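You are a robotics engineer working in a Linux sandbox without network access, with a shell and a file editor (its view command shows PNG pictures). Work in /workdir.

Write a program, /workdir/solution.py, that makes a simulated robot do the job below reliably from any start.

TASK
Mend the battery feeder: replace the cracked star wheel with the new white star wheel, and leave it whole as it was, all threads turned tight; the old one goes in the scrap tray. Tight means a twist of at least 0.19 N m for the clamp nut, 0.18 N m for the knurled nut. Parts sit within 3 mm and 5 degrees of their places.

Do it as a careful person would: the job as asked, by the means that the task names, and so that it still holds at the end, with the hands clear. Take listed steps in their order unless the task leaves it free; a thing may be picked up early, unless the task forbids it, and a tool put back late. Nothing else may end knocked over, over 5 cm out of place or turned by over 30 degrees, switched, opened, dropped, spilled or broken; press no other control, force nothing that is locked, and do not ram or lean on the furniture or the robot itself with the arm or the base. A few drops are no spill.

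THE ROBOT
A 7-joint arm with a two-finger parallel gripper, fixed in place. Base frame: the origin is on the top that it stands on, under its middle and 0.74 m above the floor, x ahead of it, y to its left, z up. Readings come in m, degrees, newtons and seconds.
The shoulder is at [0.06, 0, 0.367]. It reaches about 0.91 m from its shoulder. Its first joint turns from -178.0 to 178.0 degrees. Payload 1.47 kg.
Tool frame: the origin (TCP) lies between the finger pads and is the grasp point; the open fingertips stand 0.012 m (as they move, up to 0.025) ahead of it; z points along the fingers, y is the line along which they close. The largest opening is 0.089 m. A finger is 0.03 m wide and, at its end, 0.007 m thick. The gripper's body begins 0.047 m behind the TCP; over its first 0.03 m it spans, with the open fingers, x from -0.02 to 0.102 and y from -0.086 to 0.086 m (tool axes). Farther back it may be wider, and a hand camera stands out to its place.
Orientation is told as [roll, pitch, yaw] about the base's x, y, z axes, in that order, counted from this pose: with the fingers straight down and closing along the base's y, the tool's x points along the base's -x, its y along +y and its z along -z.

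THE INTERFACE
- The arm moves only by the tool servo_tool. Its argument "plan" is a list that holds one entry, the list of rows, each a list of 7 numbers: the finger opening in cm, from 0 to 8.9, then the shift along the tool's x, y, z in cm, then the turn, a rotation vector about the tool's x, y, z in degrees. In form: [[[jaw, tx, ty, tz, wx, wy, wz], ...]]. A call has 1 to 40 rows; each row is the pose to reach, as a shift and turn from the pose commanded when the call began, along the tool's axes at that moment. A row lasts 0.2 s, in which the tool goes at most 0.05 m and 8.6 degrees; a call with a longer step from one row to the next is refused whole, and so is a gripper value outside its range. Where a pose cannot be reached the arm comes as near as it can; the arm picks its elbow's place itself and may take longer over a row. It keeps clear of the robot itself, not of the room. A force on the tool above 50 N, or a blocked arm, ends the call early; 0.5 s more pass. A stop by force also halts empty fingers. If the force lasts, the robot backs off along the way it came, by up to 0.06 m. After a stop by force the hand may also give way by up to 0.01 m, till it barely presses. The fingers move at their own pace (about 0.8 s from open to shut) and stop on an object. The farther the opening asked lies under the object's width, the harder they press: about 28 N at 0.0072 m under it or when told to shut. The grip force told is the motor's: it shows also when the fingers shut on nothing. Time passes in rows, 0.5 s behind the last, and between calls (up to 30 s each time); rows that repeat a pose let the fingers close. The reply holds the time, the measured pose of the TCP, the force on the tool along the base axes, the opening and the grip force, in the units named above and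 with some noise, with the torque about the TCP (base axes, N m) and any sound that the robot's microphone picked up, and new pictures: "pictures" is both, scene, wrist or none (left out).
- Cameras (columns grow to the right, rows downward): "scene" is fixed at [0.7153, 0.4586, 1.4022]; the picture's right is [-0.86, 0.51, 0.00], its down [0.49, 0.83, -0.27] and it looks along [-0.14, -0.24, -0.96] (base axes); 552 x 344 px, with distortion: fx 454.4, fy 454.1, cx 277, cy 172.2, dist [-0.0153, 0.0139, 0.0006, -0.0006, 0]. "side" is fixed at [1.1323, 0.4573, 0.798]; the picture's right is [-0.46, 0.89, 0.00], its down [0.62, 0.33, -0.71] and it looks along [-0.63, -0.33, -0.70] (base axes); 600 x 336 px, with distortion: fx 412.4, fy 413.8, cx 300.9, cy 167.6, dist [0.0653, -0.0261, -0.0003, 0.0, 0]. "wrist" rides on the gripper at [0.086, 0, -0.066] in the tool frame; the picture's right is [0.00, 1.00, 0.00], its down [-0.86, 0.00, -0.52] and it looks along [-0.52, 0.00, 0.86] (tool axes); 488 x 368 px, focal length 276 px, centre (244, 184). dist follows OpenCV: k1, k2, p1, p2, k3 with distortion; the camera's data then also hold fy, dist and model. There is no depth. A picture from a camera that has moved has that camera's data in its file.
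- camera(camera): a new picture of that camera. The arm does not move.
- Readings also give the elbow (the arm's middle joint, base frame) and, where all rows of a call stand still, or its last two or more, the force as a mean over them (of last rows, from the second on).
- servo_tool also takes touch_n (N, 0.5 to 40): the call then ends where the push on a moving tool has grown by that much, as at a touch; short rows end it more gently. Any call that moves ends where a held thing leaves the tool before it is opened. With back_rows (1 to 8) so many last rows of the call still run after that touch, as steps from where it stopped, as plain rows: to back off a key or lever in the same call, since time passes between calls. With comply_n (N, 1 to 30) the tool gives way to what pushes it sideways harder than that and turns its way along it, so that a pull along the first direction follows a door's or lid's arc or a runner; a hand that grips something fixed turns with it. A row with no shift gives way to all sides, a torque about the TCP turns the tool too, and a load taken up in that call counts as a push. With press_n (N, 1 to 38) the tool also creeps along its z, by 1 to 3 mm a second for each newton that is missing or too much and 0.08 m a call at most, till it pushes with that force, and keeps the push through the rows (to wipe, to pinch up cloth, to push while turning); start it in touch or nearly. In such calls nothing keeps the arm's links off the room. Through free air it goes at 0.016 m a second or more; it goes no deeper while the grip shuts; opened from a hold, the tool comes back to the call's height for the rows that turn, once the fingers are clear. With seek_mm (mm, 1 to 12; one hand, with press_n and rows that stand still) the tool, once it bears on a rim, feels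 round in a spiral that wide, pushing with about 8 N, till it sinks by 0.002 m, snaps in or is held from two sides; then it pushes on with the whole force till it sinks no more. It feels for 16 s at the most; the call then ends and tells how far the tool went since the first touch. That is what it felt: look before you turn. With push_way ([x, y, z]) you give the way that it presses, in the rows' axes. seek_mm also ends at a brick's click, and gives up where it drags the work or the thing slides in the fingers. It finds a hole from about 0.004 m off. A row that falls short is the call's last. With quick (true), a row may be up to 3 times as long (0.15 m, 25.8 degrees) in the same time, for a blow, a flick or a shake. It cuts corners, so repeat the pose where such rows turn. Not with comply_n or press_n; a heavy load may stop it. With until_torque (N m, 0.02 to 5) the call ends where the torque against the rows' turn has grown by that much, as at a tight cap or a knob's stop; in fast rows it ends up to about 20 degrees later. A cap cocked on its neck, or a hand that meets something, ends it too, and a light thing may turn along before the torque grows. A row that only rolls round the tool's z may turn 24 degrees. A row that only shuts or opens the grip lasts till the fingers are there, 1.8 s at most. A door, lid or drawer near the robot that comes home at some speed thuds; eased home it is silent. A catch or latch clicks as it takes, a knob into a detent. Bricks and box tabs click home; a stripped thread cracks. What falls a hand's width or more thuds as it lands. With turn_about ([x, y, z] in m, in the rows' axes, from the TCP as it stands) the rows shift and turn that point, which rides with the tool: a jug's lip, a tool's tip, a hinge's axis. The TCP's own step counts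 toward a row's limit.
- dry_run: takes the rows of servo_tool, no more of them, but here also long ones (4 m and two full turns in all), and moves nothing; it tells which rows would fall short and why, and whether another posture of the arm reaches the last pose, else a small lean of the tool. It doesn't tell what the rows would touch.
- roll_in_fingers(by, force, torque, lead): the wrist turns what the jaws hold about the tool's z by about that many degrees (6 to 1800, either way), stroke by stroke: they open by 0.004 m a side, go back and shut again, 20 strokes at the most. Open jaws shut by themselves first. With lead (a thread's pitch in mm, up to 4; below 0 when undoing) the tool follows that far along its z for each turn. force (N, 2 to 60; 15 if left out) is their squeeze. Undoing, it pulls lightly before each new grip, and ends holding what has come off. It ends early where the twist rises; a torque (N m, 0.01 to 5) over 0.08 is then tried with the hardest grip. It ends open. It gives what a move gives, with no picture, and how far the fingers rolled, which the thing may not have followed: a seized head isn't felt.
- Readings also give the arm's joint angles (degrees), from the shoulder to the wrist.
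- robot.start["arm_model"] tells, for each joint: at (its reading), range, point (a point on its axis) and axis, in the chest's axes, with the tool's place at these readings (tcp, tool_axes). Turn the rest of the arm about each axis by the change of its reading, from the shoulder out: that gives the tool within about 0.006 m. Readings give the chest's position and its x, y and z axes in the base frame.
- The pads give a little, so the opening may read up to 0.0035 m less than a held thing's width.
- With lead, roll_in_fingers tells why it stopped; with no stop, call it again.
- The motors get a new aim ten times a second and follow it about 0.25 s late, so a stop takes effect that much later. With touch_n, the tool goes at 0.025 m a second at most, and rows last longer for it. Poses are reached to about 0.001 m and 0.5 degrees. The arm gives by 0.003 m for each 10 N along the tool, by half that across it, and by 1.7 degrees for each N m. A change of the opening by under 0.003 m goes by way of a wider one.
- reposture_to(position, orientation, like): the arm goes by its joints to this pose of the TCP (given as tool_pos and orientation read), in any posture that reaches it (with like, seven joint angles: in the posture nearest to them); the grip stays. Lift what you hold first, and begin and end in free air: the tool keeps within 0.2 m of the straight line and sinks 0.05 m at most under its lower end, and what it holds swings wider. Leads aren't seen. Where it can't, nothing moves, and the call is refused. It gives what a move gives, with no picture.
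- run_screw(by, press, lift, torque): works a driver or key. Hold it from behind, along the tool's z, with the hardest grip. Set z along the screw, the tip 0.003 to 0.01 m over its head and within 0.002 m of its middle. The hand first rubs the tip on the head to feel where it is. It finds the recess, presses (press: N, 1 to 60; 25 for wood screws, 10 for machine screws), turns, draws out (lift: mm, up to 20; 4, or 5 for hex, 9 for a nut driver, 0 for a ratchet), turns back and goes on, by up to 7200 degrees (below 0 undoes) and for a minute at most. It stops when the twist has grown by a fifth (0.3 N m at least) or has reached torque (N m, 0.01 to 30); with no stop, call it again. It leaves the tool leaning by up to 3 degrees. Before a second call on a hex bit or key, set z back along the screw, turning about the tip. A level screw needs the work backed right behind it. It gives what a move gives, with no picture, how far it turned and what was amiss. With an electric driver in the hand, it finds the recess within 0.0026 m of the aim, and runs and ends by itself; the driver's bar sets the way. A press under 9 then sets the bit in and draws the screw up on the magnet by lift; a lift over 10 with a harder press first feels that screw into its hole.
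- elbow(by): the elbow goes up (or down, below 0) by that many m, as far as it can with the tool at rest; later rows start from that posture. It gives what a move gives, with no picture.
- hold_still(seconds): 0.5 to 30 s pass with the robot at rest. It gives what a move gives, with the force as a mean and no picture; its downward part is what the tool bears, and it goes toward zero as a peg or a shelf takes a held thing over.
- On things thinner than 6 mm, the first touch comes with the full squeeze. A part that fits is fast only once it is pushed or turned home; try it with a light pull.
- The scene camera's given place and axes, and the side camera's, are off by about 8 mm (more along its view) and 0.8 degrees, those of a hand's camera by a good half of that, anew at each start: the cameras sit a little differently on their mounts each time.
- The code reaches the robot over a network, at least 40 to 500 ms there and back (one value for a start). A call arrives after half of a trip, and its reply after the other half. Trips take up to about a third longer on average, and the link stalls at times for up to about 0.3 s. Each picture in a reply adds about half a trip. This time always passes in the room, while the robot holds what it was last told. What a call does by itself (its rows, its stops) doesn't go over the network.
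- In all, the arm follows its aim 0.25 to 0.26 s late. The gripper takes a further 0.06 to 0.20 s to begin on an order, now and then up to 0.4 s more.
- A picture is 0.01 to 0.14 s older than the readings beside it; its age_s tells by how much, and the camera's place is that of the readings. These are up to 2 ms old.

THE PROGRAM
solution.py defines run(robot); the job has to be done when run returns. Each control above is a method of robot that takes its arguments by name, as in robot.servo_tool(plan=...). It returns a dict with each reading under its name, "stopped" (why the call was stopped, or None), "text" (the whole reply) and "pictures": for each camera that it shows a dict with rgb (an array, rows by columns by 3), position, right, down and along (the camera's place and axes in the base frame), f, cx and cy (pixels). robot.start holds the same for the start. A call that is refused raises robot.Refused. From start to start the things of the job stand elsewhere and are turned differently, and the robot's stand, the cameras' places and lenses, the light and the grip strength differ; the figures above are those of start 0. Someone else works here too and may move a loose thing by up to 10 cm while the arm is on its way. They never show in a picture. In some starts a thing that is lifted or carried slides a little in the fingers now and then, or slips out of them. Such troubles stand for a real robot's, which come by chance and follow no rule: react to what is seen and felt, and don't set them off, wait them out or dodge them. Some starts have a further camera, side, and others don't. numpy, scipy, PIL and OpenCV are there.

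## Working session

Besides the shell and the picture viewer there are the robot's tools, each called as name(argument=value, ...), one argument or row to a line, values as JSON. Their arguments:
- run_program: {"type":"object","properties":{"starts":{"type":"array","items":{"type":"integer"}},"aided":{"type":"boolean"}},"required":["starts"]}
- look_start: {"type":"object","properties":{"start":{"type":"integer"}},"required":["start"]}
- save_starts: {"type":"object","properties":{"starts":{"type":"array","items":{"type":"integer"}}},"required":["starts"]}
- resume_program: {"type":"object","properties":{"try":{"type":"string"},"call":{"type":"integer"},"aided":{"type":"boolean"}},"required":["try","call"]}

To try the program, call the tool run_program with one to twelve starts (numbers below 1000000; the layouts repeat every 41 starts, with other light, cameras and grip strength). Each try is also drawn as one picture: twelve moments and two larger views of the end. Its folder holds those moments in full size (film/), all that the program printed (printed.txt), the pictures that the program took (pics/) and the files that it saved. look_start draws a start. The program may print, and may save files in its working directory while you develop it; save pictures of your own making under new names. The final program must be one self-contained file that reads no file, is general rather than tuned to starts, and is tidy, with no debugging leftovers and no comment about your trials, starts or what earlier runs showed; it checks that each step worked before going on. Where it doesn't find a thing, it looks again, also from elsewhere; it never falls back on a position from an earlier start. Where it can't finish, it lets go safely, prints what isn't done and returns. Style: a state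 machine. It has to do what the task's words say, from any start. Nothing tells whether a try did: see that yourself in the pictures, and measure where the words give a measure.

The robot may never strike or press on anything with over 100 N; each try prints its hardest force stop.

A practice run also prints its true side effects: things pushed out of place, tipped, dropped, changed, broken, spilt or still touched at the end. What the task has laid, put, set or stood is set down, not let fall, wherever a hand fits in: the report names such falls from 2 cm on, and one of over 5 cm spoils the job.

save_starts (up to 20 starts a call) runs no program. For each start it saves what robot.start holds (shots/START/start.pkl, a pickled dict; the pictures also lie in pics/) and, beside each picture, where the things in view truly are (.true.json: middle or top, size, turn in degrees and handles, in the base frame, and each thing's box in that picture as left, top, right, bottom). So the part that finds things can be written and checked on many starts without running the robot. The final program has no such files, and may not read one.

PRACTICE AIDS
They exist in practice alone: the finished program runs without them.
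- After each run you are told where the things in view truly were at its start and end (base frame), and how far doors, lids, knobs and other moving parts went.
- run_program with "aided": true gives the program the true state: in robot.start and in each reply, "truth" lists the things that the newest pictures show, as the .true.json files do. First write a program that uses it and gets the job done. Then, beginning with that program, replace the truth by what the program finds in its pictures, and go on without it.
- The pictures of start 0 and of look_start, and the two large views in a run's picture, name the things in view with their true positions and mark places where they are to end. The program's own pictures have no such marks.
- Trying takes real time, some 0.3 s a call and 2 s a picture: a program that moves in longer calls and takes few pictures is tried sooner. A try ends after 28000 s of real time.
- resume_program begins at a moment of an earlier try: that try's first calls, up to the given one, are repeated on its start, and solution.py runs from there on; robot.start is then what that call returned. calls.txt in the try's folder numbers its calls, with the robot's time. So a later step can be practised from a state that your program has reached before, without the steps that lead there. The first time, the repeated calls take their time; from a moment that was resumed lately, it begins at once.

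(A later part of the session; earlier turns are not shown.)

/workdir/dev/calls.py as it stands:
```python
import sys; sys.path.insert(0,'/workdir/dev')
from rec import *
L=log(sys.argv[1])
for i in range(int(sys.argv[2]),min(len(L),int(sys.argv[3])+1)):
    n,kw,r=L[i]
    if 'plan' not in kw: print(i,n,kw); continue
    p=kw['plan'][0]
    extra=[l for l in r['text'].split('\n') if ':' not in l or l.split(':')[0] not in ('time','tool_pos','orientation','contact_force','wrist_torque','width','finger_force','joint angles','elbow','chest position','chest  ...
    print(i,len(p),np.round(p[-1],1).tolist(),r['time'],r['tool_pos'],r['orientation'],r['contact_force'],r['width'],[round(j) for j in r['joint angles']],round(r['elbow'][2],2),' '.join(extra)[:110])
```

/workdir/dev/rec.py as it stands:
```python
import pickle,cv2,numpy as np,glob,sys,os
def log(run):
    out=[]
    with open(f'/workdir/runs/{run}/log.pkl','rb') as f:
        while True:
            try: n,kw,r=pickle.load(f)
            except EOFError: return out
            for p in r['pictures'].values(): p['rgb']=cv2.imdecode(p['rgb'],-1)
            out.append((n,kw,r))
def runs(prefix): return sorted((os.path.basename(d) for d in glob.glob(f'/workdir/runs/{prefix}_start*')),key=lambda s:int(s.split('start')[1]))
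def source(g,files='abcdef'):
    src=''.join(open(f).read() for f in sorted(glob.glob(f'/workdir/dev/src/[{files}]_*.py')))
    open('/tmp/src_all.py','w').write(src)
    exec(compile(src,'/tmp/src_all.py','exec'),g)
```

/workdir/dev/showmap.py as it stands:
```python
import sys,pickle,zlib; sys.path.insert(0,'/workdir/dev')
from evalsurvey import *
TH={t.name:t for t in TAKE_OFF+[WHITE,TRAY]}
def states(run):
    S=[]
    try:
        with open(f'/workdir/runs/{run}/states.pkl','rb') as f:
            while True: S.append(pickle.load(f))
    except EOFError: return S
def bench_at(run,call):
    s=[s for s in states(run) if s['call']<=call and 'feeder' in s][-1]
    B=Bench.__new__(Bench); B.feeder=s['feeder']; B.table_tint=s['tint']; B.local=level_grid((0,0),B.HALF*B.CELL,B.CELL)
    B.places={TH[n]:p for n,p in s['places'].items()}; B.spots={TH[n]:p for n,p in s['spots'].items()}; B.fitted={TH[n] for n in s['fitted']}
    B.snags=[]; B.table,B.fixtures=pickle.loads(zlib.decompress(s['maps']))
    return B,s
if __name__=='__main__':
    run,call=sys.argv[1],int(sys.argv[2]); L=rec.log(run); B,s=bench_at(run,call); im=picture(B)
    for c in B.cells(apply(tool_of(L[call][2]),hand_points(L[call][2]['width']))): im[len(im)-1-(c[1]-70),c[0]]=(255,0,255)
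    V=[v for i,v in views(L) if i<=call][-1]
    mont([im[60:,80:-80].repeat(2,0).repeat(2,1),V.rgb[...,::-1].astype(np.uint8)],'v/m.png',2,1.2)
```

run_program(
  starts=[82,83,85,86,88,89,91,95,98,99,100,103],
  aided=false,
)

```text
start 82: the program ran to its end; ended at 1022 s after 528 calls; force stops 0; side effects: none; picture: runs/032_start82/film.png
truly, at the start (base frame, m): star wheel middle [0.256, 0.161, 0.011], turned 179.0 degrees; star wheel middle [0.5, 0.13, 0.069], turned 180.0 degrees; clamp disc middle [0.5, 0.13, 0.085], turned 180.0 degrees; guard bar middle [0.5, 0.13, 0.12], turned 180.0 degrees; clamp nut middle [0.5, 0.13, 0.102], turned 180.0 degrees; knurled nut middle [0.602, 0.13, 0.134], turned 180.0 degrees; knurled nut middle [0.398, 0.13, 0.134], turned 180.0 degrees; cracked star wheel middle [0.5, 0.13, 0.031], turned 180.0 degrees; scrap tray top [0.79, 0.05, 0.004], turned 180.0 degrees; leaflet middle [0.504, -0.194, 0.133], turned 168.0 degrees
truly, at the end (base frame, m): star wheel middle [0.5, 0.13, 0.031], turned 180.0 degrees; star wheel middle [0.5, 0.13, 0.069], turned 178.0 degrees; clamp disc middle [0.5, 0.13, 0.085], turned 173.0 degrees; guard bar middle [0.501, 0.129, 0.12], turned 180.0 degrees; clamp nut middle [0.5, 0.13, 0.102], turned 133.0 degrees; knurled nut middle [0.602, 0.13, 0.134], turned -85.0 degrees; knurled nut middle [0.398, 0.13, 0.134], turned 34.0 degrees; cracked star wheel middle [0.79, 0.048, 0.015], turned 180.0 degrees; scrap tray top [0.79, 0.05, 0.004], turned 180.0 degrees; scrap tray middle [0.79, 0.05, 0.018], turned 180.0 degrees; leaflet middle [0.504, -0.194, 0.133], turned 168.0 degrees
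[108] Trouble: the guard bar has left the fingers.
[255] Trouble: the white star wheel does not go on.
[528] The feeder is mended and the cracked star wheel is in the scrap tray.

start 83: the program ran to its end; ended at 921 s after 495 calls; force stops 0; side effects: none; picture: runs/032_start83/film.png
truly, at the start (base frame, m): star wheel middle [0.369, 0.071, 0.011], turned 177.0 degrees; star wheel middle [0.55, 0.23, 0.069], turned 180.0 degrees; clamp disc middle [0.55, 0.23, 0.085], turned 180.0 degrees; guard bar middle [0.55, 0.23, 0.12], turned 180.0 degrees; knurled nut middle [0.652, 0.23, 0.134], turned -180.0 degrees; knurled nut middle [0.448, 0.23, 0.134], turned 180.0 degrees; cracked star wheel middle [0.55, 0.23, 0.031], turned 180.0 degrees; scrap tray top [0.84, 0.15, 0.004], turned -180.0 degrees
truly, at the end (base frame, m): star wheel middle [0.55, 0.23, 0.031], turned 180.0 degrees; star wheel middle [0.55, 0.23, 0.069], turned 180.0 degrees; clamp disc middle [0.55, 0.229, 0.085], turned 179.0 degrees; guard bar middle [0.551, 0.23, 0.12], turned 180.0 degrees; knurled nut middle [0.652, 0.23, 0.134], turned 110.0 degrees; knurled nut middle [0.448, 0.23, 0.134], turned 89.0 degrees; cracked star wheel middle [0.842, 0.147, 0.015], turned 165.0 degrees; scrap tray top [0.84, 0.15, 0.004], turned -180.0 degrees; scrap tray middle [0.84, 0.15, 0.018], turned -180.0 degrees; leaflet middle [0.656, -0.123, 0.133], turned -178.0 degrees
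[495] The feeder is mended and the cracked star wheel is in the scrap tray.

start 85: the program ran to its end; ended at 1073 s after 502 calls; force stops 0; side effects: none; picture: runs/032_start85/film.png
truly, at the start (base frame, m): star wheel middle [0.246, -0.054, 0.011], turned -72.0 degrees; star wheel middle [0.516, -0.191, 0.069], turned 135.0 degrees; clamp disc middle [0.516, -0.191, 0.085], turned 135.0 degrees; guard bar middle [0.516, -0.191, 0.12], turned 135.0 degrees; knurled nut middle [0.588, -0.263, 0.134], turned 135.0 degrees; knurled nut middle [0.444, -0.119, 0.134], turned 135.0 degrees; cracked star wheel middle [0.516, -0.191, 0.031], turned 135.0 degrees; scrap tray top [0.665, -0.452, 0.004], turned 135.0 degrees
truly, at the end (base frame, m): star wheel middle [0.516, -0.191, 0.031], turned -45.0 degrees; star wheel middle [0.516, -0.191, 0.069], turned 135.0 degrees; clamp disc middle [0.516, -0.191, 0.085], turned 134.0 degrees; guard bar middle [0.517, -0.191, 0.12], turned 135.0 degrees; knurled nut middle [0.588, -0.263, 0.134], turned 54.0 degrees; knurled nut middle [0.444, -0.119, 0.134], turned 91.0 degrees; cracked star wheel middle [0.665, -0.455, 0.015], turned 120.0 degrees; scrap tray top [0.665, -0.452, 0.004], turned 135.0 degrees; scrap tray middle [0.665, -0.452, 0.018], turned 135.0 degrees; leaflet middle [0.308, -0.45, 0.133], turned 131.0 degrees
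[502] The feeder is mended and the cracked star wheel is in the scrap tray.

start 86: the program ran to its end; ended at 1019 s after 491 calls; force stops 0; side effects: none; picture: runs/032_start86/film.png
truly, at the start (base frame, m): star wheel middle [0.22, 0.245, 0.011], turned 56.0 degrees; star wheel middle [0.261, 0.516, 0.069], turned -135.0 degrees; clamp disc middle [0.261, 0.516, 0.085], turned -135.0 degrees; guard bar middle [0.261, 0.516, 0.12], turned -135.0 degrees; knurled nut middle [0.334, 0.588, 0.134], turned -135.0 degrees; knurled nut middle [0.189, 0.444, 0.134], turned -135.0 degrees; cracked star wheel middle [0.261, 0.516, 0.031], turned -135.0 degrees; scrap tray top [0.523, 0.665, 0.004], turned -135.0 degrees; leaflet middle [0.544, 0.288, 0.133], turned -136.0 degrees
truly, at the end (base frame, m): star wheel middle [0.261, 0.517, 0.031], turned 45.0 degrees; star wheel middle [0.261, 0.517, 0.069], turned -135.0 degrees; clamp disc middle [0.261, 0.517, 0.085], turned -135.0 degrees; guard bar middle [0.262, 0.517, 0.12], turned -135.0 degrees; knurled nut middle [0.334, 0.588, 0.134], turned 142.0 degrees; knurled nut middle [0.189, 0.444, 0.134], turned 113.0 degrees; cracked star wheel middle [0.526, 0.667, 0.015], turned -15.0 degrees; scrap tray top [0.523, 0.665, 0.004], turned -135.0 degrees; scrap tray middle [0.523, 0.665, 0.018], turned -135.0 degrees; leaflet middle [0.544, 0.288, 0.133], turned -136.0 degrees
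[491] The feeder is mended and the cracked star wheel is in the scrap tray.

start 88: the program ran to its end; ended at 951 s after 496 calls; force stops 0; side effects: none; picture: runs/032_start88/film.png
truly, at the start (base frame, m): star wheel middle [0.025, 0.398, 0.011], turned -116.0 degrees; star wheel middle [0.191, 0.587, 0.069], turned -135.0 degrees; clamp disc middle [0.191, 0.587, 0.085], turned -135.0 degrees; guard bar middle [0.191, 0.587, 0.12], turned -135.0 degrees; knurled nut middle [0.263, 0.659, 0.134], turned -135.0 degrees; knurled nut middle [0.119, 0.515, 0.134], turned -135.0 degrees; cracked star wheel middle [0.191, 0.587, 0.031], turned -135.0 degrees; scrap tray top [0.452, 0.736, 0.004], turned -135.0 degrees
truly, at the end (base frame, m): star wheel middle [0.191, 0.587, 0.031], turned -135.0 degrees; star wheel middle [0.191, 0.587, 0.069], turned -135.0 degrees; clamp disc middle [0.191, 0.587, 0.085], turned -136.0 degrees; guard bar middle [0.191, 0.588, 0.12], turned -135.0 degrees; knurled nut middle [0.263, 0.659, 0.134], turned 176.0 degrees; knurled nut middle [0.119, 0.515, 0.134], turned -8.0 degrees; cracked star wheel middle [0.449, 0.728, 0.015], turned -165.0 degrees; scrap tray top [0.452, 0.736, 0.004], turned -135.0 degrees; scrap tray middle [0.452, 0.736, 0.018], turned -135.0 degrees; leaflet middle [0.381, 0.269, 0.133], turned -144.0 degrees
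[111] Trouble: the guard bar has left the fingers.
[496] The feeder is mended and the cracked star wheel is in the scrap tray.

start 89: the program ran to its end; ended at 984 s after 494 calls; force stops 0; side effects: none; picture: runs/032_start89/film.png
truly, at the start (base frame, m): star wheel middle [0.376, 0.077, 0.011], turned -128.0 degrees; star wheel middle [0.55, 0.23, 0.069], turned 180.0 degrees; clamp disc middle [0.55, 0.23, 0.085], turned 180.0 degrees; guard bar middle [0.55, 0.23, 0.12], turned 180.0 degrees; knurled nut middle [0.652, 0.23, 0.134], turned 180.0 degrees; knurled nut middle [0.448, 0.23, 0.134], turned 180.0 degrees; cracked star wheel middle [0.55, 0.23, 0.031], turned 180.0 degrees; scrap tray top [0.84, 0.15, 0.004], turned 180.0 degrees; leaflet middle [0.556, -0.147, 0.133], turned 179.0 degrees
truly, at the end (base frame, m): star wheel middle [0.55, 0.23, 0.031], turned -90.0 degrees; star wheel middle [0.55, 0.23, 0.069], turned 180.0 degrees; clamp disc middle [0.551, 0.23, 0.085], turned 179.0 degrees; guard bar middle [0.551, 0.23, 0.12], turned 180.0 degrees; clamp nut middle [0.55, 0.23, 0.102], turned 151.0 degrees; knurled nut middle [0.652, 0.23, 0.134], turned 95.0 degrees; knurled nut middle [0.448, 0.23, 0.134], turned 104.0 degrees; cracked star wheel middle [0.843, 0.148, 0.015], turned 165.0 degrees; scrap tray top [0.84, 0.15, 0.004], turned 180.0 degrees; scrap tray middle [0.84, 0.15, 0.018], turned 180.0 degrees; leaflet middle [0.556, -0.147, 0.133], turned 179.0 degrees
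[494] The feeder is mended and the cracked star wheel is in the scrap tray.

start 91: the program ran to its end; ended at 1048 s after 510 calls; force stops 0; side effects: none; picture: runs/032_start91/film.png
truly, at the start (base frame, m): star wheel middle [0.053, 0.387, 0.011], turned -15.0 degrees; star wheel middle [0.191, 0.587, 0.069], turned -135.0 degrees; clamp disc middle [0.191, 0.587, 0.085], turned -135.0 degrees; guard bar middle [0.191, 0.587, 0.12], turned -135.0 degrees; clamp nut middle [0.191, 0.587, 0.102], turned -135.0 degrees; knurled nut middle [0.263, 0.659, 0.134], turned -135.0 degrees; knurled nut middle [0.119, 0.515, 0.134], turned -135.0 degrees; cracked star wheel middle [0.191, 0.587, 0.031], turned -135.0 degrees; scrap tray top [0.452, 0.736, 0.004], turned -135.0 degrees; leaflet middle [0.385, 0.298, 0.133], turned -146.0 degrees
truly, at the end (base frame, m): star wheel middle [0.19, 0.587, 0.031], turned -45.0 degrees; star wheel middle [0.191, 0.587, 0.069], turned -136.0 degrees; clamp disc middle [0.191, 0.587, 0.085], turned -141.0 degrees; guard bar middle [0.191, 0.588, 0.12], turned -135.0 degrees; clamp nut middle [0.191, 0.587, 0.102], turned 163.0 degrees; knurled nut middle [0.263, 0.659, 0.134], turned 160.0 degrees; knurled nut middle [0.119, 0.515, 0.134], turned 82.0 degrees; cracked star wheel middle [0.45, 0.727, 0.015], turned -165.0 degrees; scrap tray top [0.452, 0.736, 0.004], turned -135.0 degrees; leaflet middle [0.385, 0.298, 0.133], turned -146.0 degrees; scrap tray middle [0.452, 0.736, 0.018], turned -135.0 degrees
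[79] Trouble: the arm falls short.
[83] Trouble: the arm falls short.
[510] The feeder is mended and the cracked star wheel is in the scrap tray.

start 95: the program ran to its end; ended at 988 s after 507 calls; force stops 0; side effects: none; picture: runs/032_start95/film.png
truly, at the start (base frame, m): star wheel middle [0.076, 0.319, 0.011], turned -130.0 degrees; star wheel middle [0.191, 0.516, 0.069], turned -135.0 degrees; clamp disc middle [0.191, 0.516, 0.085], turned -135.0 degrees; guard bar middle [0.191, 0.516, 0.12], turned -135.0 degrees; knurled nut middle [0.263, 0.588, 0.134], turned -135.0 degrees; knurled nut middle [0.119, 0.444, 0.134], turned -135.0 degrees; cracked star wheel middle [0.191, 0.516, 0.031], turned -135.0 degrees; scrap tray top [0.453, 0.665, 0.004], turned -135.0 degrees
truly, at the end (base frame, m): star wheel middle [0.191, 0.516, 0.031], turned -135.0 degrees; star wheel middle [0.191, 0.516, 0.069], turned -136.0 degrees; clamp disc middle [0.192, 0.516, 0.085], turned -86.0 degrees; guard bar middle [0.191, 0.517, 0.12], turned 45.0 degrees; knurled nut middle [0.263, 0.588, 0.134], turned 176.0 degrees; knurled nut middle [0.119, 0.444, 0.134], turned 131.0 degrees; cracked star wheel middle [0.455, 0.666, 0.015], turned -153.0 degrees; scrap tray top [0.453, 0.665, 0.004], turned -135.0 degrees; scrap tray middle [0.453, 0.665, 0.018], turned -135.0 degrees; leaflet middle [0.441, 0.262, 0.133], turned -136.0 degrees
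[300] Trouble: the clamp disc has left the fingers.
[507] The feeder is mended and the cracked star wheel is in the scrap tray.

start 98: the program ran to its end; ended at 1103 s after 520 calls; force stops 0; side effects: none; picture: runs/032_start98/film.png
truly, at the start (base frame, m): star wheel middle [0.012, 0.455, 0.011], turned 25.0 degrees; star wheel middle [0.226, 0.552, 0.069], turned -135.0 degrees; clamp disc middle [0.226, 0.552, 0.085], turned -135.0 degrees; guard bar middle [0.226, 0.552, 0.12], turned -135.0 degrees; knurled nut middle [0.298, 0.624, 0.134], turned -135.0 degrees; knurled nut middle [0.154, 0.479, 0.134], turned -135.0 degrees; cracked star wheel middle [0.226, 0.552, 0.031], turned -135.0 degrees; scrap tray top [0.488, 0.7, 0.004], turned -135.0 degrees; leaflet middle [0.452, 0.241, 0.133], turned -136.0 degrees
truly, at the end (base frame, m): star wheel middle [0.226, 0.552, 0.031], turned 45.0 degrees; star wheel middle [0.226, 0.552, 0.069], turned -135.0 degrees; clamp disc middle [0.226, 0.552, 0.085], turned -134.0 degrees; guard bar middle [0.227, 0.551, 0.12], turned -135.0 degrees; clamp nut middle [0.226, 0.552, 0.102], turned 135.0 degrees; knurled nut middle [0.298, 0.624, 0.134], turned 137.0 degrees; knurled nut middle [0.154, 0.479, 0.134], turned 123.0 degrees; cracked star wheel middle [0.485, 0.694, 0.015], turned -15.0 degrees; scrap tray top [0.488, 0.7, 0.004], turned -135.0 degrees; scrap tray middle [0.488, 0.7, 0.018], turned -135.0 degrees; leaflet middle [0.452, 0.241, 0.133], turned -136.0 degrees
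[382] Trouble: the guard bar has left the fingers.
[520] The feeder is mended and the cracked star wheel is in the scrap tray.

start 99: the program ran to its end; ended at 1015 s after 521 calls; force stops 0; side effects: none; picture: runs/032_start99/film.png
truly, at the start (base frame, m): star wheel middle [0.08, 0.376, 0.011], turned -126.0 degrees; star wheel middle [0.262, 0.516, 0.069], turned -135.0 degrees; clamp disc middle [0.262, 0.516, 0.085], turned -135.0 degrees; guard bar middle [0.262, 0.516, 0.12], turned -135.0 degrees; knurled nut middle [0.334, 0.588, 0.134], turned -135.0 degrees; knurled nut middle [0.19, 0.444, 0.134], turned -135.0 degrees; cracked star wheel middle [0.262, 0.516, 0.031], turned -135.0 degrees; scrap tray top [0.523, 0.665, 0.004], turned -135.0 degrees; leaflet middle [0.415, 0.247, 0.133], turned -147.0 degrees
truly, at the end (base frame, m): star wheel middle [0.262, 0.516, 0.031], turned -135.0 degrees; star wheel middle [0.262, 0.516, 0.069], turned -135.0 degrees; clamp disc middle [0.261, 0.516, 0.085], turned -134.0 degrees; guard bar middle [0.262, 0.517, 0.12], turned 45.0 degrees; knurled nut middle [0.334, 0.588, 0.134], turned 57.0 degrees; knurled nut middle [0.19, 0.444, 0.134], turned 133.0 degrees; cracked star wheel middle [0.526, 0.665, 0.015], turned -15.0 degrees; scrap tray top [0.523, 0.665, 0.004], turned -135.0 degrees; scrap tray middle [0.523, 0.665, 0.018], turned -135.0 degrees; leaflet middle [0.415, 0.247, 0.133], turned -147.0 degrees
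[268] Trouble: the fingers did not get the spacer.
[521] The feeder is mended and the cracked star wheel is in the scrap tray.

start 100: the program ran to its end; ended at 1469 s after 632 calls; force stops 0; side effects: none; picture: runs/032_start100/film.png
truly, at the start (base frame, m): star wheel middle [-0.005, 0.293, 0.011], turned -41.0 degrees; star wheel middle [0.191, 0.446, 0.069], turned -135.0 degrees; clamp disc middle [0.191, 0.446, 0.085], turned -135.0 degrees; guard bar middle [0.191, 0.446, 0.12], turned -135.0 degrees; clamp nut middle [0.191, 0.446, 0.102], turned -135.0 degrees; knurled nut middle [0.263, 0.518, 0.134], turned -135.0 degrees; knurled nut middle [0.119, 0.373, 0.134], turned -135.0 degrees; cracked star wheel middle [0.191, 0.446, 0.031], turned -135.0 degrees; scrap tray top [0.452, 0.594, 0.004], turned -135.0 degrees; leaflet middle [0.41, 0.168, 0.133], turned -146.0 degrees
truly, at the end (base frame, m): star wheel middle [0.191, 0.446, 0.031], turned -45.0 degrees; star wheel middle [0.191, 0.446, 0.069], turned -135.0 degrees; clamp disc middle [0.191, 0.446, 0.085], turned -137.0 degrees; guard bar middle [0.09, 0.544, 0.005], turned -135.0 degrees; clamp nut middle [0.147, 0.227, 0.011], turned -118.0 degrees; knurled nut middle [0.217, 0.659, 0.01], turned 2.0 degrees; knurled nut middle [0.0, 0.404, 0.01], turned 36.0 degrees; cracked star wheel middle [0.454, 0.594, 0.015], turned -150.0 degrees; scrap tray top [0.452, 0.594, 0.004], turned -135.0 degrees; scrap tray middle [0.452, 0.594, 0.018], turned -135.0 degrees; leaflet middle [0.41, 0.168, 0.133], turned -146.0 degrees
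[286] Trouble: the blue star wheel has left the fingers.
[344] Trouble: the fingers did not get the clamp nut.
[491] Trouble: the clamp nut is not to be seen.
[627] Trouble: the clamp nut is not to be seen.
[632] Not done: the clamp nut is not in place; the guard bar is not in place; the left knurled nut is not in place;

start 103: the program ran to its end; ended at 1032 s after 501 calls; force stops 0; side effects: none; picture: runs/032_start103/film.png
truly, at the start (base frame, m): star wheel middle [0.274, 0.022, 0.011], turned -134.0 degrees; star wheel middle [0.55, 0.13, 0.069], turned 180.0 degrees; clamp disc middle [0.55, 0.13, 0.085], turned 180.0 degrees; guard bar middle [0.55, 0.13, 0.12], turned 180.0 degrees; clamp nut middle [0.55, 0.13, 0.102], turned 180.0 degrees; knurled nut middle [0.652, 0.13, 0.134], turned 180.0 degrees; knurled nut middle [0.448, 0.13, 0.134], turned 180.0 degrees; cracked star wheel middle [0.55, 0.13, 0.031], turned 180.0 degrees; scrap tray top [0.84, 0.05, 0.004], turned 180.0 degrees; leaflet middle [0.609, -0.156, 0.133], turned 179.0 degrees
truly, at the end (base frame, m): star wheel middle [0.55, 0.13, 0.031], turned -90.0 degrees; star wheel middle [0.55, 0.13, 0.069], turned 180.0 degrees; clamp disc middle [0.55, 0.129, 0.085], turned 179.0 degrees; guard bar middle [0.551, 0.13, 0.12], turned 180.0 degrees; knurled nut middle [0.652, 0.13, 0.134], turned 82.0 degrees; knurled nut middle [0.448, 0.13, 0.134], turned 27.0 degrees; cracked star wheel middle [0.841, 0.048, 0.015], turned -75.0 degrees; scrap tray top [0.84, 0.05, 0.004], turned 180.0 degrees; leaflet middle [0.609, -0.156, 0.133], turned 179.0 degrees; scrap tray middle [0.84, 0.05, 0.018], turned 180.0 degrees
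[501] The feeder is mended and the cracked star wheel is in the scrap tray.
```

```bash
cd /workdir && grep -a "clamp nut" runs/032_start100/trace.txt | sed 's/ [0-9]*s\]/]/' | cut -c1-140 | head -16; python3 dev/calls.py 032_start100 335 346 | sed 's/\(\.[0-9][0-9][0-9]\)[0-9]*/\1/g' | cut -c1-150; python3 dev/showmap.py 032_start100 340
```

```text
[117] UNSCREW clamp nut table
[120]   seated clamp nut [0.2, -0.0, 0.2] y-0.0 l0.0 sup 0.90
[143] PUT_DOWN clamp nut table
[148]   held clamp nut [-0.2, 0.4, 0.8] y26.2 l0.3 in hand [0.2, -0.4, 28.3] y32.4 l179.8 sup 0.95
[153]   spot clamp nut [197.0, 270.8, 0.0] y3.2 l0.0 sup 0.89
[335] PICK_UP clamp nut seat
[338]   spot clamp nut [197.0, 271.2, 0.0] y3.0 l0.0 sup 0.94
[344] PRINT Trouble: the fingers did not get the clamp nut.
[344] RECOVER clamp nut seat
[346] SEARCH clamp nut seat
[354]   locate clamp nut near [197.0, 271.0, 11.0] None feeder frame None sup 0.33
[366]   locate clamp nut near [151.0, 232.0, 11.0] None feeder frame None sup 0.53
[376]   locate clamp nut near [161.0, 166.0, 11.0] None feeder frame None sup 0.79
[386]   locate clamp nut near [235.0, 402.0, 76.0] None feeder frame None sup 0.45
[402]   locate clamp nut near [144.0, 497.0, 23.0] None feeder frame None sup 0.79
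[408]   locate clamp nut near [133.0, 461.0, 76.0] None feeder frame None sup 0.26
335 2 [5.6, 0.0, 0.0, 0.0, 0.0, 0.0, 0.0] 716.5 [0.190, 0.447, 0.164] [-0.2, -0.2, -29.6] [0.4, 0.0, 0.3] 0.055 [70, 14, 4, 129, -2, 37, -75] 0.64 
336 reposture_to {'position': [0.197, 0.270, 0.137], 'orientation': [0.0, 0.0, -86.795], 'like': [63.156, -7.138, 0.0, 162.791, 0.0, 24.346, -30.048]}
337 3 [5.0, -0.0, -0.0, 4.8, -0.1, -0.2, -0.1] 720.2 [0.196, 0.270, 0.088] [0.2, -0.1, -86.7] [-1.0, -0.5, 0.1] 0.049 [64, 5, -1, 163, 0, 12, -30] 0.6
338 2 [5.0, 0.0, 0.0, 0.0, 0.0, 0.0, 0.0] 721.5 [0.196, 0.270, 0.089] [0.2, 0.0, -86.7] [0.6, -0.1, 0.0] 0.049 [64, 5, -1, 163, 0, 12, -30] 0.66 
339 3 [5.0, 0.0, 0.0, 3.4, 0.2, -0.0, 0.1] 723.2 [0.197, 0.270, 0.055] [0.0, -0.3, -86.7] [-0.5, 0.2, -0.3] 0.049 [64, 14, 0, 161, -1, 5, -30] 0.64 
340 6 [5.0, 0.1, 0.0, 2.2, 0.0, 0.3, 0.1] 725.2 [0.197, 0.271, 0.032] [-0.1, 0.2, -86.7] [0.0, 0.9, 0.6] 0.049 [62, 21, 0, 160, 0, 0, -30] 0.62 
341 2 [5.0, -0.0, -0.1, 0.4, -0.1, -0.2, 0.1] 726.5 [0.196, 0.271, 0.029] [-0.1, 0.1, -86.7] [0.0, 0.4, 0.1] 0.049 [62, 22, 0, 160, 0, -1, -30] 0.62 
342 2 [5.0, 0.0, 0.1, 0.0, -0.1, -0.1, 0.1] 727.8 [0.197, 0.271, 0.028] [0.0, -0.3, -87.2] [-0.5, 0.3, 0.1] 0.049 [64, 22, 0, 159, 0, -1, -29] 0.62 
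343 2 [5.0, -0.0, -0.1, -0.0, -0.0, 0.3, -0.4] 729.1 [0.196, 0.271, 0.028] [-0.1, 0.1, -86.7] [0.4, -0.6, 0.2] 0.049 [62, 22, 0, 160, 0, -1, -30] 0.62
344 1 [0.0, 0.0, 0.0, 0.0, 0.0, 0.0, 0.0] 730.7 [0.196, 0.271, 0.029] [-0.1, 0.1, -86.7] [-0.1, 0.8, -0.1] 0.0 [62, 22, 0, 160, 0, -1, -30] 0.62 
345 1 [5.0, 0.0, 0.0, 0.0, 0.0, 0.0, 0.0] 732.4 [0.196, 0.271, 0.029] [-0.1, 0.1, -86.7] [-0.2, 0.1, -0.2] 0.05 [62, 22, 0, 160, 0, -1, -30] 0.62 
346 6 [5.0, 0.0, -0.0, -5.0, 0.0, 0.0, -0.0] 734.5 [0.196, 0.271, 0.079] [-0.1, 0.1, -86.7] [-0.8, -0.1, 0.5] 0.05 [61, 8, 2, 162, 0, 10, -30] 0.65 
```

View /workdir/v/m.png

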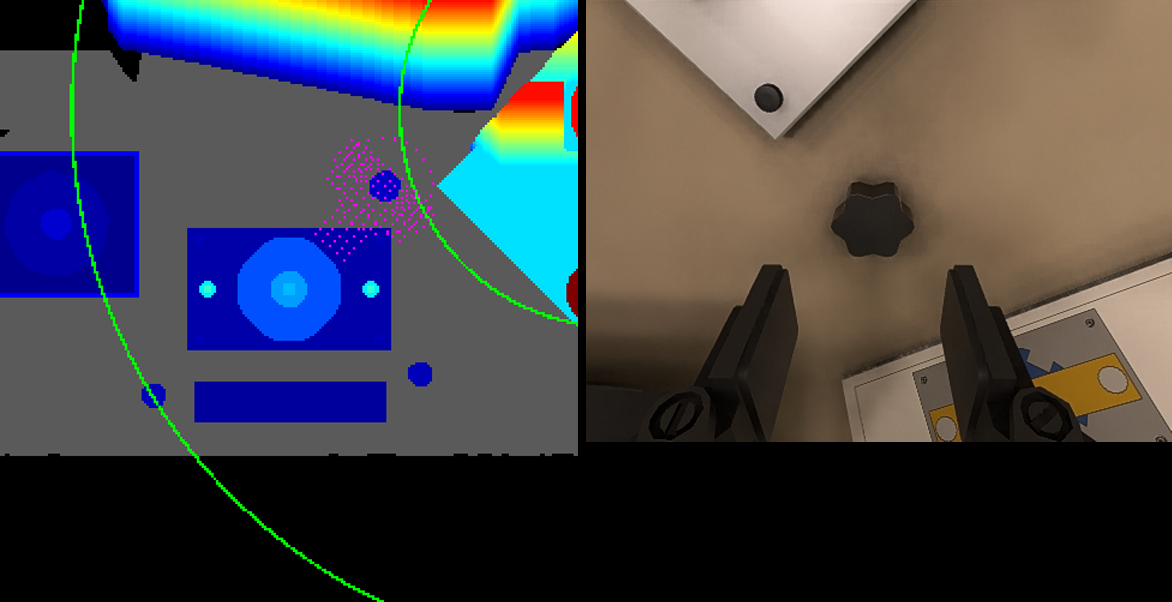

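```bash
cd /workdir; wc -l dev/src/*; cat dev/src/a_geometry.py dev/src/b_parts.py
```

```text
   168 dev/src/a_geometry.py
   217 dev/src/b_parts.py
   300 dev/src/c_vision.py
    94 dev/src/d_arm.py
   353 dev/src/e_bench.py
   813 dev/src/f_job.py
    31 dev/src/t_posture.py
    20 dev/src/t_survey.py
    51 dev/src/x_drop.py
    63 dev/src/x_drop_old.txt
    94 dev/src/z_debug.py
  2204 total
"""Mend the battery feeder: strip it, scrap the cracked star wheel, rebuild it with the white one.

The hand camera is calibrated on the feeder. Every part is measured by fitting its edges to a
picture, both before it is gripped and while it is held. A state machine drives the steps.
Lengths are in m and angles in degrees. A pose is a 4 x 4 matrix.
"""
from collections import Counter
from contextlib import contextmanager, suppress
from copy import copy
from enum import Enum, auto
from functools import cache, partial
from itertools import islice, product
from operator import itemgetter

import cv2
import numpy as np
from scipy.spatial.transform import Rotation

MM = 0.001
UP = np.array([0.0, 0.0, 1.0])


# ---------------------------------------------------------------- poses

def pose(place=(0, 0, 0), turn=(0, 0, 0)):
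    """The pose with this origin and this rotation vector."""
    result = np.eye(4)
    result[:3, :3] = Rotation.from_rotvec(turn, degrees=True).as_matrix()
    result[:3, 3] = place
    return result


def upright(x, y, z=0.0, yaw=0.0):
    return pose((x, y, z), (0, 0, yaw))


def inverse(frame):
    return np.linalg.inv(frame)


def apply(frame, points):
    return np.asarray(points, float) @ frame[:3, :3].T + frame[:3, 3]


def shifted(frame, by):
    """The pose moved along the base axes."""
    return pose(by) @ frame


def turn_of(frame):
    return Rotation.from_matrix(frame[:3, :3]).as_rotvec(degrees=True)


def bearing(vector):
    return float(np.degrees(np.arctan2(vector[1], vector[0])))


def yaw_of(frame):
    return bearing(frame[:3, 0])


def lean_of(frame):
    return float(np.degrees(np.arccos(np.clip(frame[2, 2], -1, 1))))


def wrap(angle, period=360.0):
    return (angle + period / 2) % period - period / 2


def gap(one, other):
    """Level distance between the origins of two poses."""
    return float(np.linalg.norm(one[:2, 3] - other[:2, 3]))


# ---------------------------------------------------------------- shapes

def ring(radius, lobes=0, depth=0.0, count=72):
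    """A round outline; with lobes, one that dips by depth between them."""
    angle = np.linspace(0, 2 * np.pi, count, endpoint=False)
    reach = radius - depth * (1 - np.cos(lobes * angle)) / 2
    return np.stack([reach * np.cos(angle), reach * np.sin(angle)], 1)


def box(length, width):
    return np.array([[1, -1], [1, 1], [-1, 1], [-1, -1]]) * [length / 2, width / 2]


def star(tip, corner, floor, half):
    """A wheel with eight straight pockets, the first one on the x axis."""
    sector = np.array([[corner, -half, 0], [floor, -half, 0], [floor, half, 0], [corner, half, 0],
                       [tip * np.cos(np.pi / 8), tip * np.sin(np.pi / 8), 0]])
    return np.vstack([apply(upright(0, 0, 0, 45 * k), sector)[:, :2] for k in range(8)])


class Solid:
    """An upright prism, or a hole of that shape. Sizes are given in mm.

    Its edges are looked for in pictures if it is traced; if it is plain, only its silhouette is.
    """
    CELL = 0.5 * MM

    def __init__(self, outline, foot, top, at=(0, 0), hole=False, step=2.0, traced=True, plain=False):
        self.outline = (outline + at) * MM
        self.foot, self.top = foot * MM, top * MM
        self.corners = np.array([(*corner, z) for z in (self.foot, self.top) for corner in self.outline])
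        self.hole, self.step, self.traced, self.plain = hole, step, traced, plain
        points, normals = [], []
        for start, end in zip(self.outline, np.roll(self.outline, -1, 0)):
            length = np.linalg.norm(end - start)
            count = max(1, round(length / (step * MM)))
            along = (end - start) / length
            points += [start + along * length * (k + 0.5) / count for k in range(count)]
            normals += [[along[1], -along[0]]] * count
        self.points, self.normals = np.array(points), np.array(normals) * (-1 if hole else 1)
        self.origin = self.outline.min(0) - 6 * MM
        size = ((self.outline.max(0) - self.origin + 6 * MM) / self.CELL).astype(int)
        inside = np.zeros(size[::-1], np.uint8)
        cells = np.round((self.outline - self.origin) / self.CELL * 16).astype(np.int32)
        cv2.fillPoly(inside, [cells], 1, shift=4)
        self.depth = self.CELL * (cv2.distanceTransform(inside, cv2.DIST_L2, 5)
                                  - cv2.distanceTransform(1 - inside, cv2.DIST_L2, 5))

    def covers(self, xy, margin=0.0):
        cell = np.round((xy - self.origin) / self.CELL).astype(int)
        column = np.clip(cell[..., 0], 0, self.depth.shape[1] - 1)
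        row = np.clip(cell[..., 1], 0, self.depth.shape[0] - 1)
        return self.depth[row, column] > -margin

    def hides(self, points, eye, margin):
        """Which of the points lie behind this solid, as seen from the eye."""
        levels = np.linspace(self.foot, self.top, 2 + int((self.top - self.foot) / (3 * MM)))
        ray = eye - points
        share = (levels - points[:, 2:]) / (ray[:, 2:] + 1e-9)
        crossing = points[:, None, :2] + share[..., None] * ray[:, None, :2]
        ahead = (share > 0) & (share < 1) & (np.abs(levels - points[:, 2:]) > 1.5 * MM)
        return (self.covers(crossing, margin) & ahead).any(1)

    def edges(self, eye, focal):
        """Points, tangents and weights of the rims that show clearly from the eye."""
        near, far = (self.top, self.foot) if eye[2] > self.top else (self.foot, self.top)
        sight = eye - np.c_[self.points, np.full(len(self.points), near)]
        distance = np.linalg.norm(sight, axis=1)
        wall = (sight[:, :2] * self.normals).sum(1) * (self.top - self.foot) * focal / distance ** 2
        tangents = np.c_[-self.normals[:, 1], self.normals[:, 0], np.zeros(len(wall))]
        rims = [(near, wall < 0.5, 1.0), (near, wall > 3, 0.4), (far, wall > 3, 0.4)]
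        if self.hole:
            rims = [(near, np.isfinite(wall), 0.4)]
        if self.plain:
            rims = [(near, wall <= 0, 1.0), (far, wall > 0, 1.0)]
        return np.vstack([np.c_[self.points, np.full(len(wall), z), tangents,
                                np.full(len(wall), weight)][shown] for z, shown, weight in rims])


def mounted(solid, frame):
    """The solid, moved to a pose that is only shifted."""
    return Solid(solid.outline / MM, (solid.foot + frame[2, 3]) / MM, (solid.top + frame[2, 3]) / MM,
                 frame[:2, 3] / MM, step=solid.step, traced=solid.traced)


def hidden(points, eye, shape, frame, margin):
    """Which points of the base frame a shape at this pose hides from the eye."""
    local = inverse(frame)
    points, eye = apply(local, points), apply(local, eye)
    result = np.zeros(len(points), bool)
    for solid in shape:
        if not solid.hole:
            result |= solid.hides(points, eye, margin)
    return result


# ---------------------------------------------------------------- the feeder and its parts

class Thing:
    """A loose thing. Its frame lies at the middle of its foot.

    colour: bounds on its lightness, redness and blueness as against the table's;
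    period: the turn after which it fits the same again (0 if it is round).
    """

    def __init__(self, name, shape, colour, period):
        self.name, self.shape, self.colour, self.period = name, shape, np.array(colour), period
        self.radius = float(np.linalg.norm(shape[0].outline, axis=1).max())

    def yaws(self):
        """Enough turns to try when looking for its outline."""
        period = 45 if self.shape is WHEEL_SHAPE else self.period or 1
        return np.arange(0, period, np.clip(np.degrees(3 * MM / self.radius), 2.5, 6))


class Part(Thing):
    """A part of the feeder. Sizes are given in mm.

    seat: its place (x, z) on the feeder; span: its width between the fingers; tips: how far
    over its foot the fingertips go; pitch: the pitch of its thread, if it has one.
    """

    def __init__(self, name, shape, colour, period, seat, span, tips, pitch=0.0):
        super().__init__(name, shape, colour, period)
        self.span, self.tips, self.pitch = span * MM, tips * MM, pitch * MM
        self.seat = upright(seat[0] * MM, 0, seat[1] * MM)
        self.stud_top = (135 if seat[1] > 100 else 98) * MM
        self.opening = self.span + 14 * MM
        self.hull = np.array([(*point, z) for solid in shape if not solid.hole
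                              for point in solid.points[::3] for z in (solid.foot, solid.top)])
        self.middle = self.hull[:, 2].max() / 2 * UP
        self.small = self.radius < 0.05
        self.tilts = (8,) if shape is BAR_SHAPE else (0, 12, -12, 22, -22, 32, 42)    # of the hand that grips it

    def attitudes(self):
        """The ways in which it may lie after a fall, as poses with its middle at the origin."""
        most = 180 if self.pitch else 90 if self.small else 30
        spins = self.yaws()[::4 if self.pitch else 2]
        for lean in range(0, most + 1, 15):
            count = max(1, round(16 * np.sin(np.radians(lean))))
            for way, spin in product(np.arange(count) * 360 / count, spins):
                tipped = pose(turn=apply(upright(0, 0, 0, way), (0, lean, 0)))
                yield tipped @ pose(-self.middle, (0, 0, spin))

    def grip(self, yaw, tilt=0.0):
        """The tool's pose in the part's frame when it holds the part."""
        sine, cosine = np.sin(np.radians(tilt)), np.cos(np.radians(tilt))
        z = self.tips + fingertip(self.span) * cosine + 15 * MM * abs(sine)
        return upright(0, 0, 0, yaw) @ hand(10 * MM * sine, 0, z, 0, tilt)

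    def pinch(self, point, yaw, tilt, slide=0.0):
        """The tool's pose with its fingertips just past a point, which lies slide off their middle."""
        return hand(*point, yaw, tilt) @ pose((slide, 0, 4 * MM - fingertip(self.span)))


FRAME = [Solid(box(249.4, 149.4), 0, 12.5, step=3), Solid(ring(17, count=24), 12, 20, traced=False),
         Solid(box(12, 12), 20, 98, traced=False)]
FRAME += [Solid(ring(4.6, count=16), 12.5, 17.4, (x, y)) for x in (-112, 112) for y in (-62, 62)]
FRAME += [Solid(ring(radius, count=16), foot, top, (x, 0), traced=False)
          for x in (-102, 102) for radius, foot, top in ((9, 12, 115), (3, 115, 135))]

WHEEL_SHAPE = [Solid(star(64.9, 62.35, 48, 13.8), 0.3, 7.5), Solid(ring(17.6, count=48), 7.5, 22),
               Solid(box(12.6, 12.6), 0, 22, hole=True, step=1)]
NUT_SHAPE = [Solid(ring(13.95, 18, 0.63, 108), 8, 18.3), Solid(ring(7, count=24), 0, 8, traced=False)]
KNOB_SHAPE = [Solid(ring(18.6, 6, 3.7), 9.2, 21.3), Solid(ring(8, count=24), 0, 9, traced=False)]
DISC_SHAPE = [Solid(ring(21), 0.8, 9.6), Solid(ring(4.8, count=16), 0, 9.8, hole=True)]
SPACER_SHAPE = [Solid(ring(18.8), 1.2, 15.6), Solid(ring(9, count=24), 0, 15.6, hole=True)]
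BAR_SHAPE = [Solid(box(235.8, 48), 0.3, 9.5, step=3)]
BAR_SHAPE += [Solid(ring(3.4, count=16), 0, 9.8, (x, 0), hole=True) for x in (-102, 102)]
BAR_BERTH = BAR_SHAPE + [Solid(box(30, 76), 0, 9.5)]    # with room for the fingers

TRAY_FLOOR = 4 * MM
TRAY_BLOCK = [Solid(box(199, 179), 0.5, 35, step=3, plain=True)]
TRAY_SHAPE = [Solid(box(200, 180), 0, 4)]
TRAY_SHAPE += [Solid(box(*size), 0, 35, at) for side in (-1, 1)
               for size, at in (((200, 3), (0, side * 88.5)), ((3, 180), (side * 98.5, 0)))]

TAN = [(-0.9, 0.7), (-0.1, 0.2), (-0.6, -0.08)]
PALE = [(0.0, 2.0), (-0.25, 0.0), (0.03, 0.4)]
AZURE = [(-2.0, 1.0), (-2.0, -0.25), (0.35, 2.0)]
GOLD = [(-1.5, 1.0), (-0.15, 0.5), (-3.0, -0.35)]
BLACK = [(-4.0, -0.3), (-0.35, 0.1), (-0.1, 0.5)]
STEEL = [(-0.9, 2.0), (-0.35, 0.02), (-0.08, 0.5)]
RED = [(-2.5, 0.3), (0.35, 2.5), (-0.3, 0.6)]

TRAY = Thing("scrap tray", TRAY_SHAPE, RED, 180)
CRACKED = Part("cracked star wheel", WHEEL_SHAPE, TAN, 90, (0, 20), 36, 10)
WHITE = Part("white star wheel", WHEEL_SHAPE, PALE, 90, (0, 20), 36, 10)
SPACER = Part("spacer", SPACER_SHAPE, BLACK, 0, (0, 42), 38, 3)
BLUE = Part("blue star wheel", WHEEL_SHAPE, AZURE, 90, (0, 58), 36, 10)
DISC = Part("clamp disc", DISC_SHAPE, GOLD, 0, (0, 80), 42, 1.8)
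KNOB = Part("clamp nut", KNOB_SHAPE, BLACK, 60, (0, 90.5), 36, 5, pitch=1.25)
BAR = Part("guard bar", BAR_SHAPE, GOLD, 180, (0, 115), 48, 1.2)
LEFT_NUT = Part("left knurled nut", NUT_SHAPE, STEEL, 20, (-102, 125), 28, 3.5, pitch=1.0)
RIGHT_NUT = Part("right knurled nut", NUT_SHAPE, STEEL, 20, (102, 125), 28, 3.5, pitch=1.0)

TAKE_OFF = [RIGHT_NUT, LEFT_NUT, BAR, KNOB, DISC, BLUE, SPACER, CRACKED]
PUT_ON = [WHITE, SPACER, BLUE, DISC, KNOB, BAR, LEFT_NUT, RIGHT_NUT]
WHOLE_FEEDER = FRAME + [mounted(solid, part.seat) for part in TAKE_OFF for solid in part.shape
                        if not solid.hole and part in (BAR, BLUE, CRACKED)]
WHOLE_FEEDER += [Solid(ring(21, count=24), 42, 113, traced=False)]
WHOLE_FEEDER += [Solid(ring(14, count=24), 125, 144, (x, 0), traced=False) for x in (-102, 102)]


# ---------------------------------------------------------------- the robot's build

SHOULDER = np.array([0.06, 0.0, 0.367])
DOWN = np.diag([-1.0, 1.0, -1.0, 1.0])
LINKS = np.array([[0.0525, 0, 0.293], [-0.0775, 0, 0.3425], [-0.076, 0, 0.2468]])    # upper arm to TCP
WIDEST = 0.089
CAMERA = np.array([0.086, 0.0, -0.066])                                              # in the tool's frame
FOREARM = np.array([(x, y, z) for radius, z in ((30, 65), (55, 45), (72, 0), (72, -50), (72, -100), (72, -150))
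                    for x, y in ring(radius, count=16)]) * MM                          # from the wrist joint
POLE = np.array([-0.09, 0.17])
STAND = [Solid(box(300, 370), 0, 110, (0, 38)), Solid(ring(55), 0, 280, (60, 0)), Solid(ring(45), 0, 1000, POLE / MM)]


def fingertip(width):
    """How far the fingertips stand ahead of the TCP at this opening."""
    return float(np.sqrt(0.055 ** 2 - (0.035465 - (0.0889 - width) / 2) ** 2) - 0.030039)


def finger_sections(width, side):
    """Corners of a finger's blade and of its links, in the tool's frame."""
    profiles = [[(0, 0), (8, 0), (16, 42), (0, 42)], [(0, 42), (24, 40), (55, 62), (5, 62)]]
    return [np.array([[x * MM, side * (width / 2 + out * MM), fingertip(width) - back * MM]
                      for x in (-15, 15) for out, back in profile]) for profile in profiles]


@cache
def hand_points(width):
    """Points on the underside of the fingers, the gripper's body, the camera and the wrist."""
    tip, half = fingertip(width) / MM, width / 2 / MM
    fingers = [(x, side * (half + out), tip - back) for x in (-15, -5, 5, 15) for side in (-1, 1)
               for out, back in ((1, 0), (8, 0), (13, 20), (24, 38), (34, 50), (44, 62))]
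    body = [(x, y, -47) for x in range(-20, 41, 10) for y in range(-60, 61, 10)]
    camera = [(x, y, -47) for x in range(42, 103, 10) for y in range(-24, 25, 12)]
    wrist = [(x, y, -z) for z in (100, 150, 200) for x, y in ring(60, count=24)]
    return np.array(fingers + body + camera + wrist) * MM


def hand(x, y, z, yaw, tilt=0.0):
    """The tool pointing down, its camera opposite to yaw; tilt raises the camera's side."""
    return upright(x, y, z, yaw) @ DOWN @ pose(turn=(0, tilt, 0))


def pressing(point, heading, lean, yaw):
    """The tool with its shut fingertips on a point, leaning toward a heading."""
    tool = upright(0, 0, 0, heading) @ pose(turn=(0, lean, 0)) @ hand(0, 0, 0, yaw)
    tips = apply(tool, np.c_[box(30 * MM, 14 * MM), np.full(4, fingertip(0))])
    return shifted(tool, point - tips[tips[:, 2] < tips[:, 2].min() + MM].mean(0))


def hand_yaw(tool):
    return bearing(tool[:3, 1]) - 90


def azimuth(place):
    return bearing(np.asarray(place)[:2] - SHOULDER[:2])


def wrist_angle(tool):
    """About what the last joint reads with the tool at this pose."""
    return wrap(azimuth(tool[:3, 3]) - hand_yaw(tool) - 180)


def hand_at(x, y, z, wrist):
    return hand(x, y, z, azimuth((x, y)) - 180 - wrist)


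def polar(reach, swing):
    """The level place at this distance and bearing from the shoulder."""
    return apply(upright(*SHOULDER[:2], 0, swing), (reach, 0, 0))[:2]


def arm_frames(joints):
    """The poses of the forearm's end and of the tool at these joint angles."""
    frames = [pose(SHOULDER)]
    for link, axes, angles in zip(LINKS, ("ZYZ", "Y", "ZY"), (joints[:3], joints[3], joints[4:6])):
        turn = Rotation.from_euler(axes, angles, degrees=True).as_rotvec(degrees=True)
        frames.append(frames[-1] @ pose(turn=turn) @ pose(link))
    return frames[2], frames[3] @ upright(0, 0, 0, joints[6] + 180)


def posture(tool):
    """The joint angles that come nearest to this pose with the elbow straight up."""
    upper, fore = np.linalg.norm(LINKS[:2], axis=1)
    slants = np.arctan2(LINKS[:2, 0], LINKS[:2, 2])
    along = tool[:3, 2]
    flange = tool[:3, 3] - LINKS[2, 2] * along - SHOULDER
    hinge = np.array([-flange[1], flange[0], 0])
    for _ in range(4):
        offset = np.cross(hinge, along)
        offset /= np.linalg.norm(offset)
        wrist = flange - LINKS[2, 0] * offset
        level, span = np.hypot(*wrist[:2]), np.linalg.norm(wrist)
        bend = np.arccos(np.clip((span ** 2 - upper ** 2 - fore ** 2) / (2 * upper * fore), -1, 1))
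        lift = np.arctan2(level, wrist[2]) - np.arctan2(fore * np.sin(bend), upper + fore * np.cos(bend))
        pitch = lift + bend - slants[1]
        normal = np.array([-wrist[1], wrist[0], 0]) / level
        forearm = np.r_[np.sin(pitch) * wrist[:2] / level, np.cos(pitch)]
        hinge = np.cross(forearm, along)
        hinge = np.copysign(1, hinge @ normal) * hinge + 0.04 * normal
        hinge /= np.linalg.norm(hinge)

    def angle(start, end, axis):
        return np.arctan2(np.cross(start, end) @ axis, start @ end)

    return np.degrees([np.arctan2(wrist[1], wrist[0]), lift - slants[0], 0, pitch - lift + slants[0],
                       angle(normal, hinge, forearm), angle(forearm, along, hinge),
                       angle(-offset, tool[:3, 0], along)])
```

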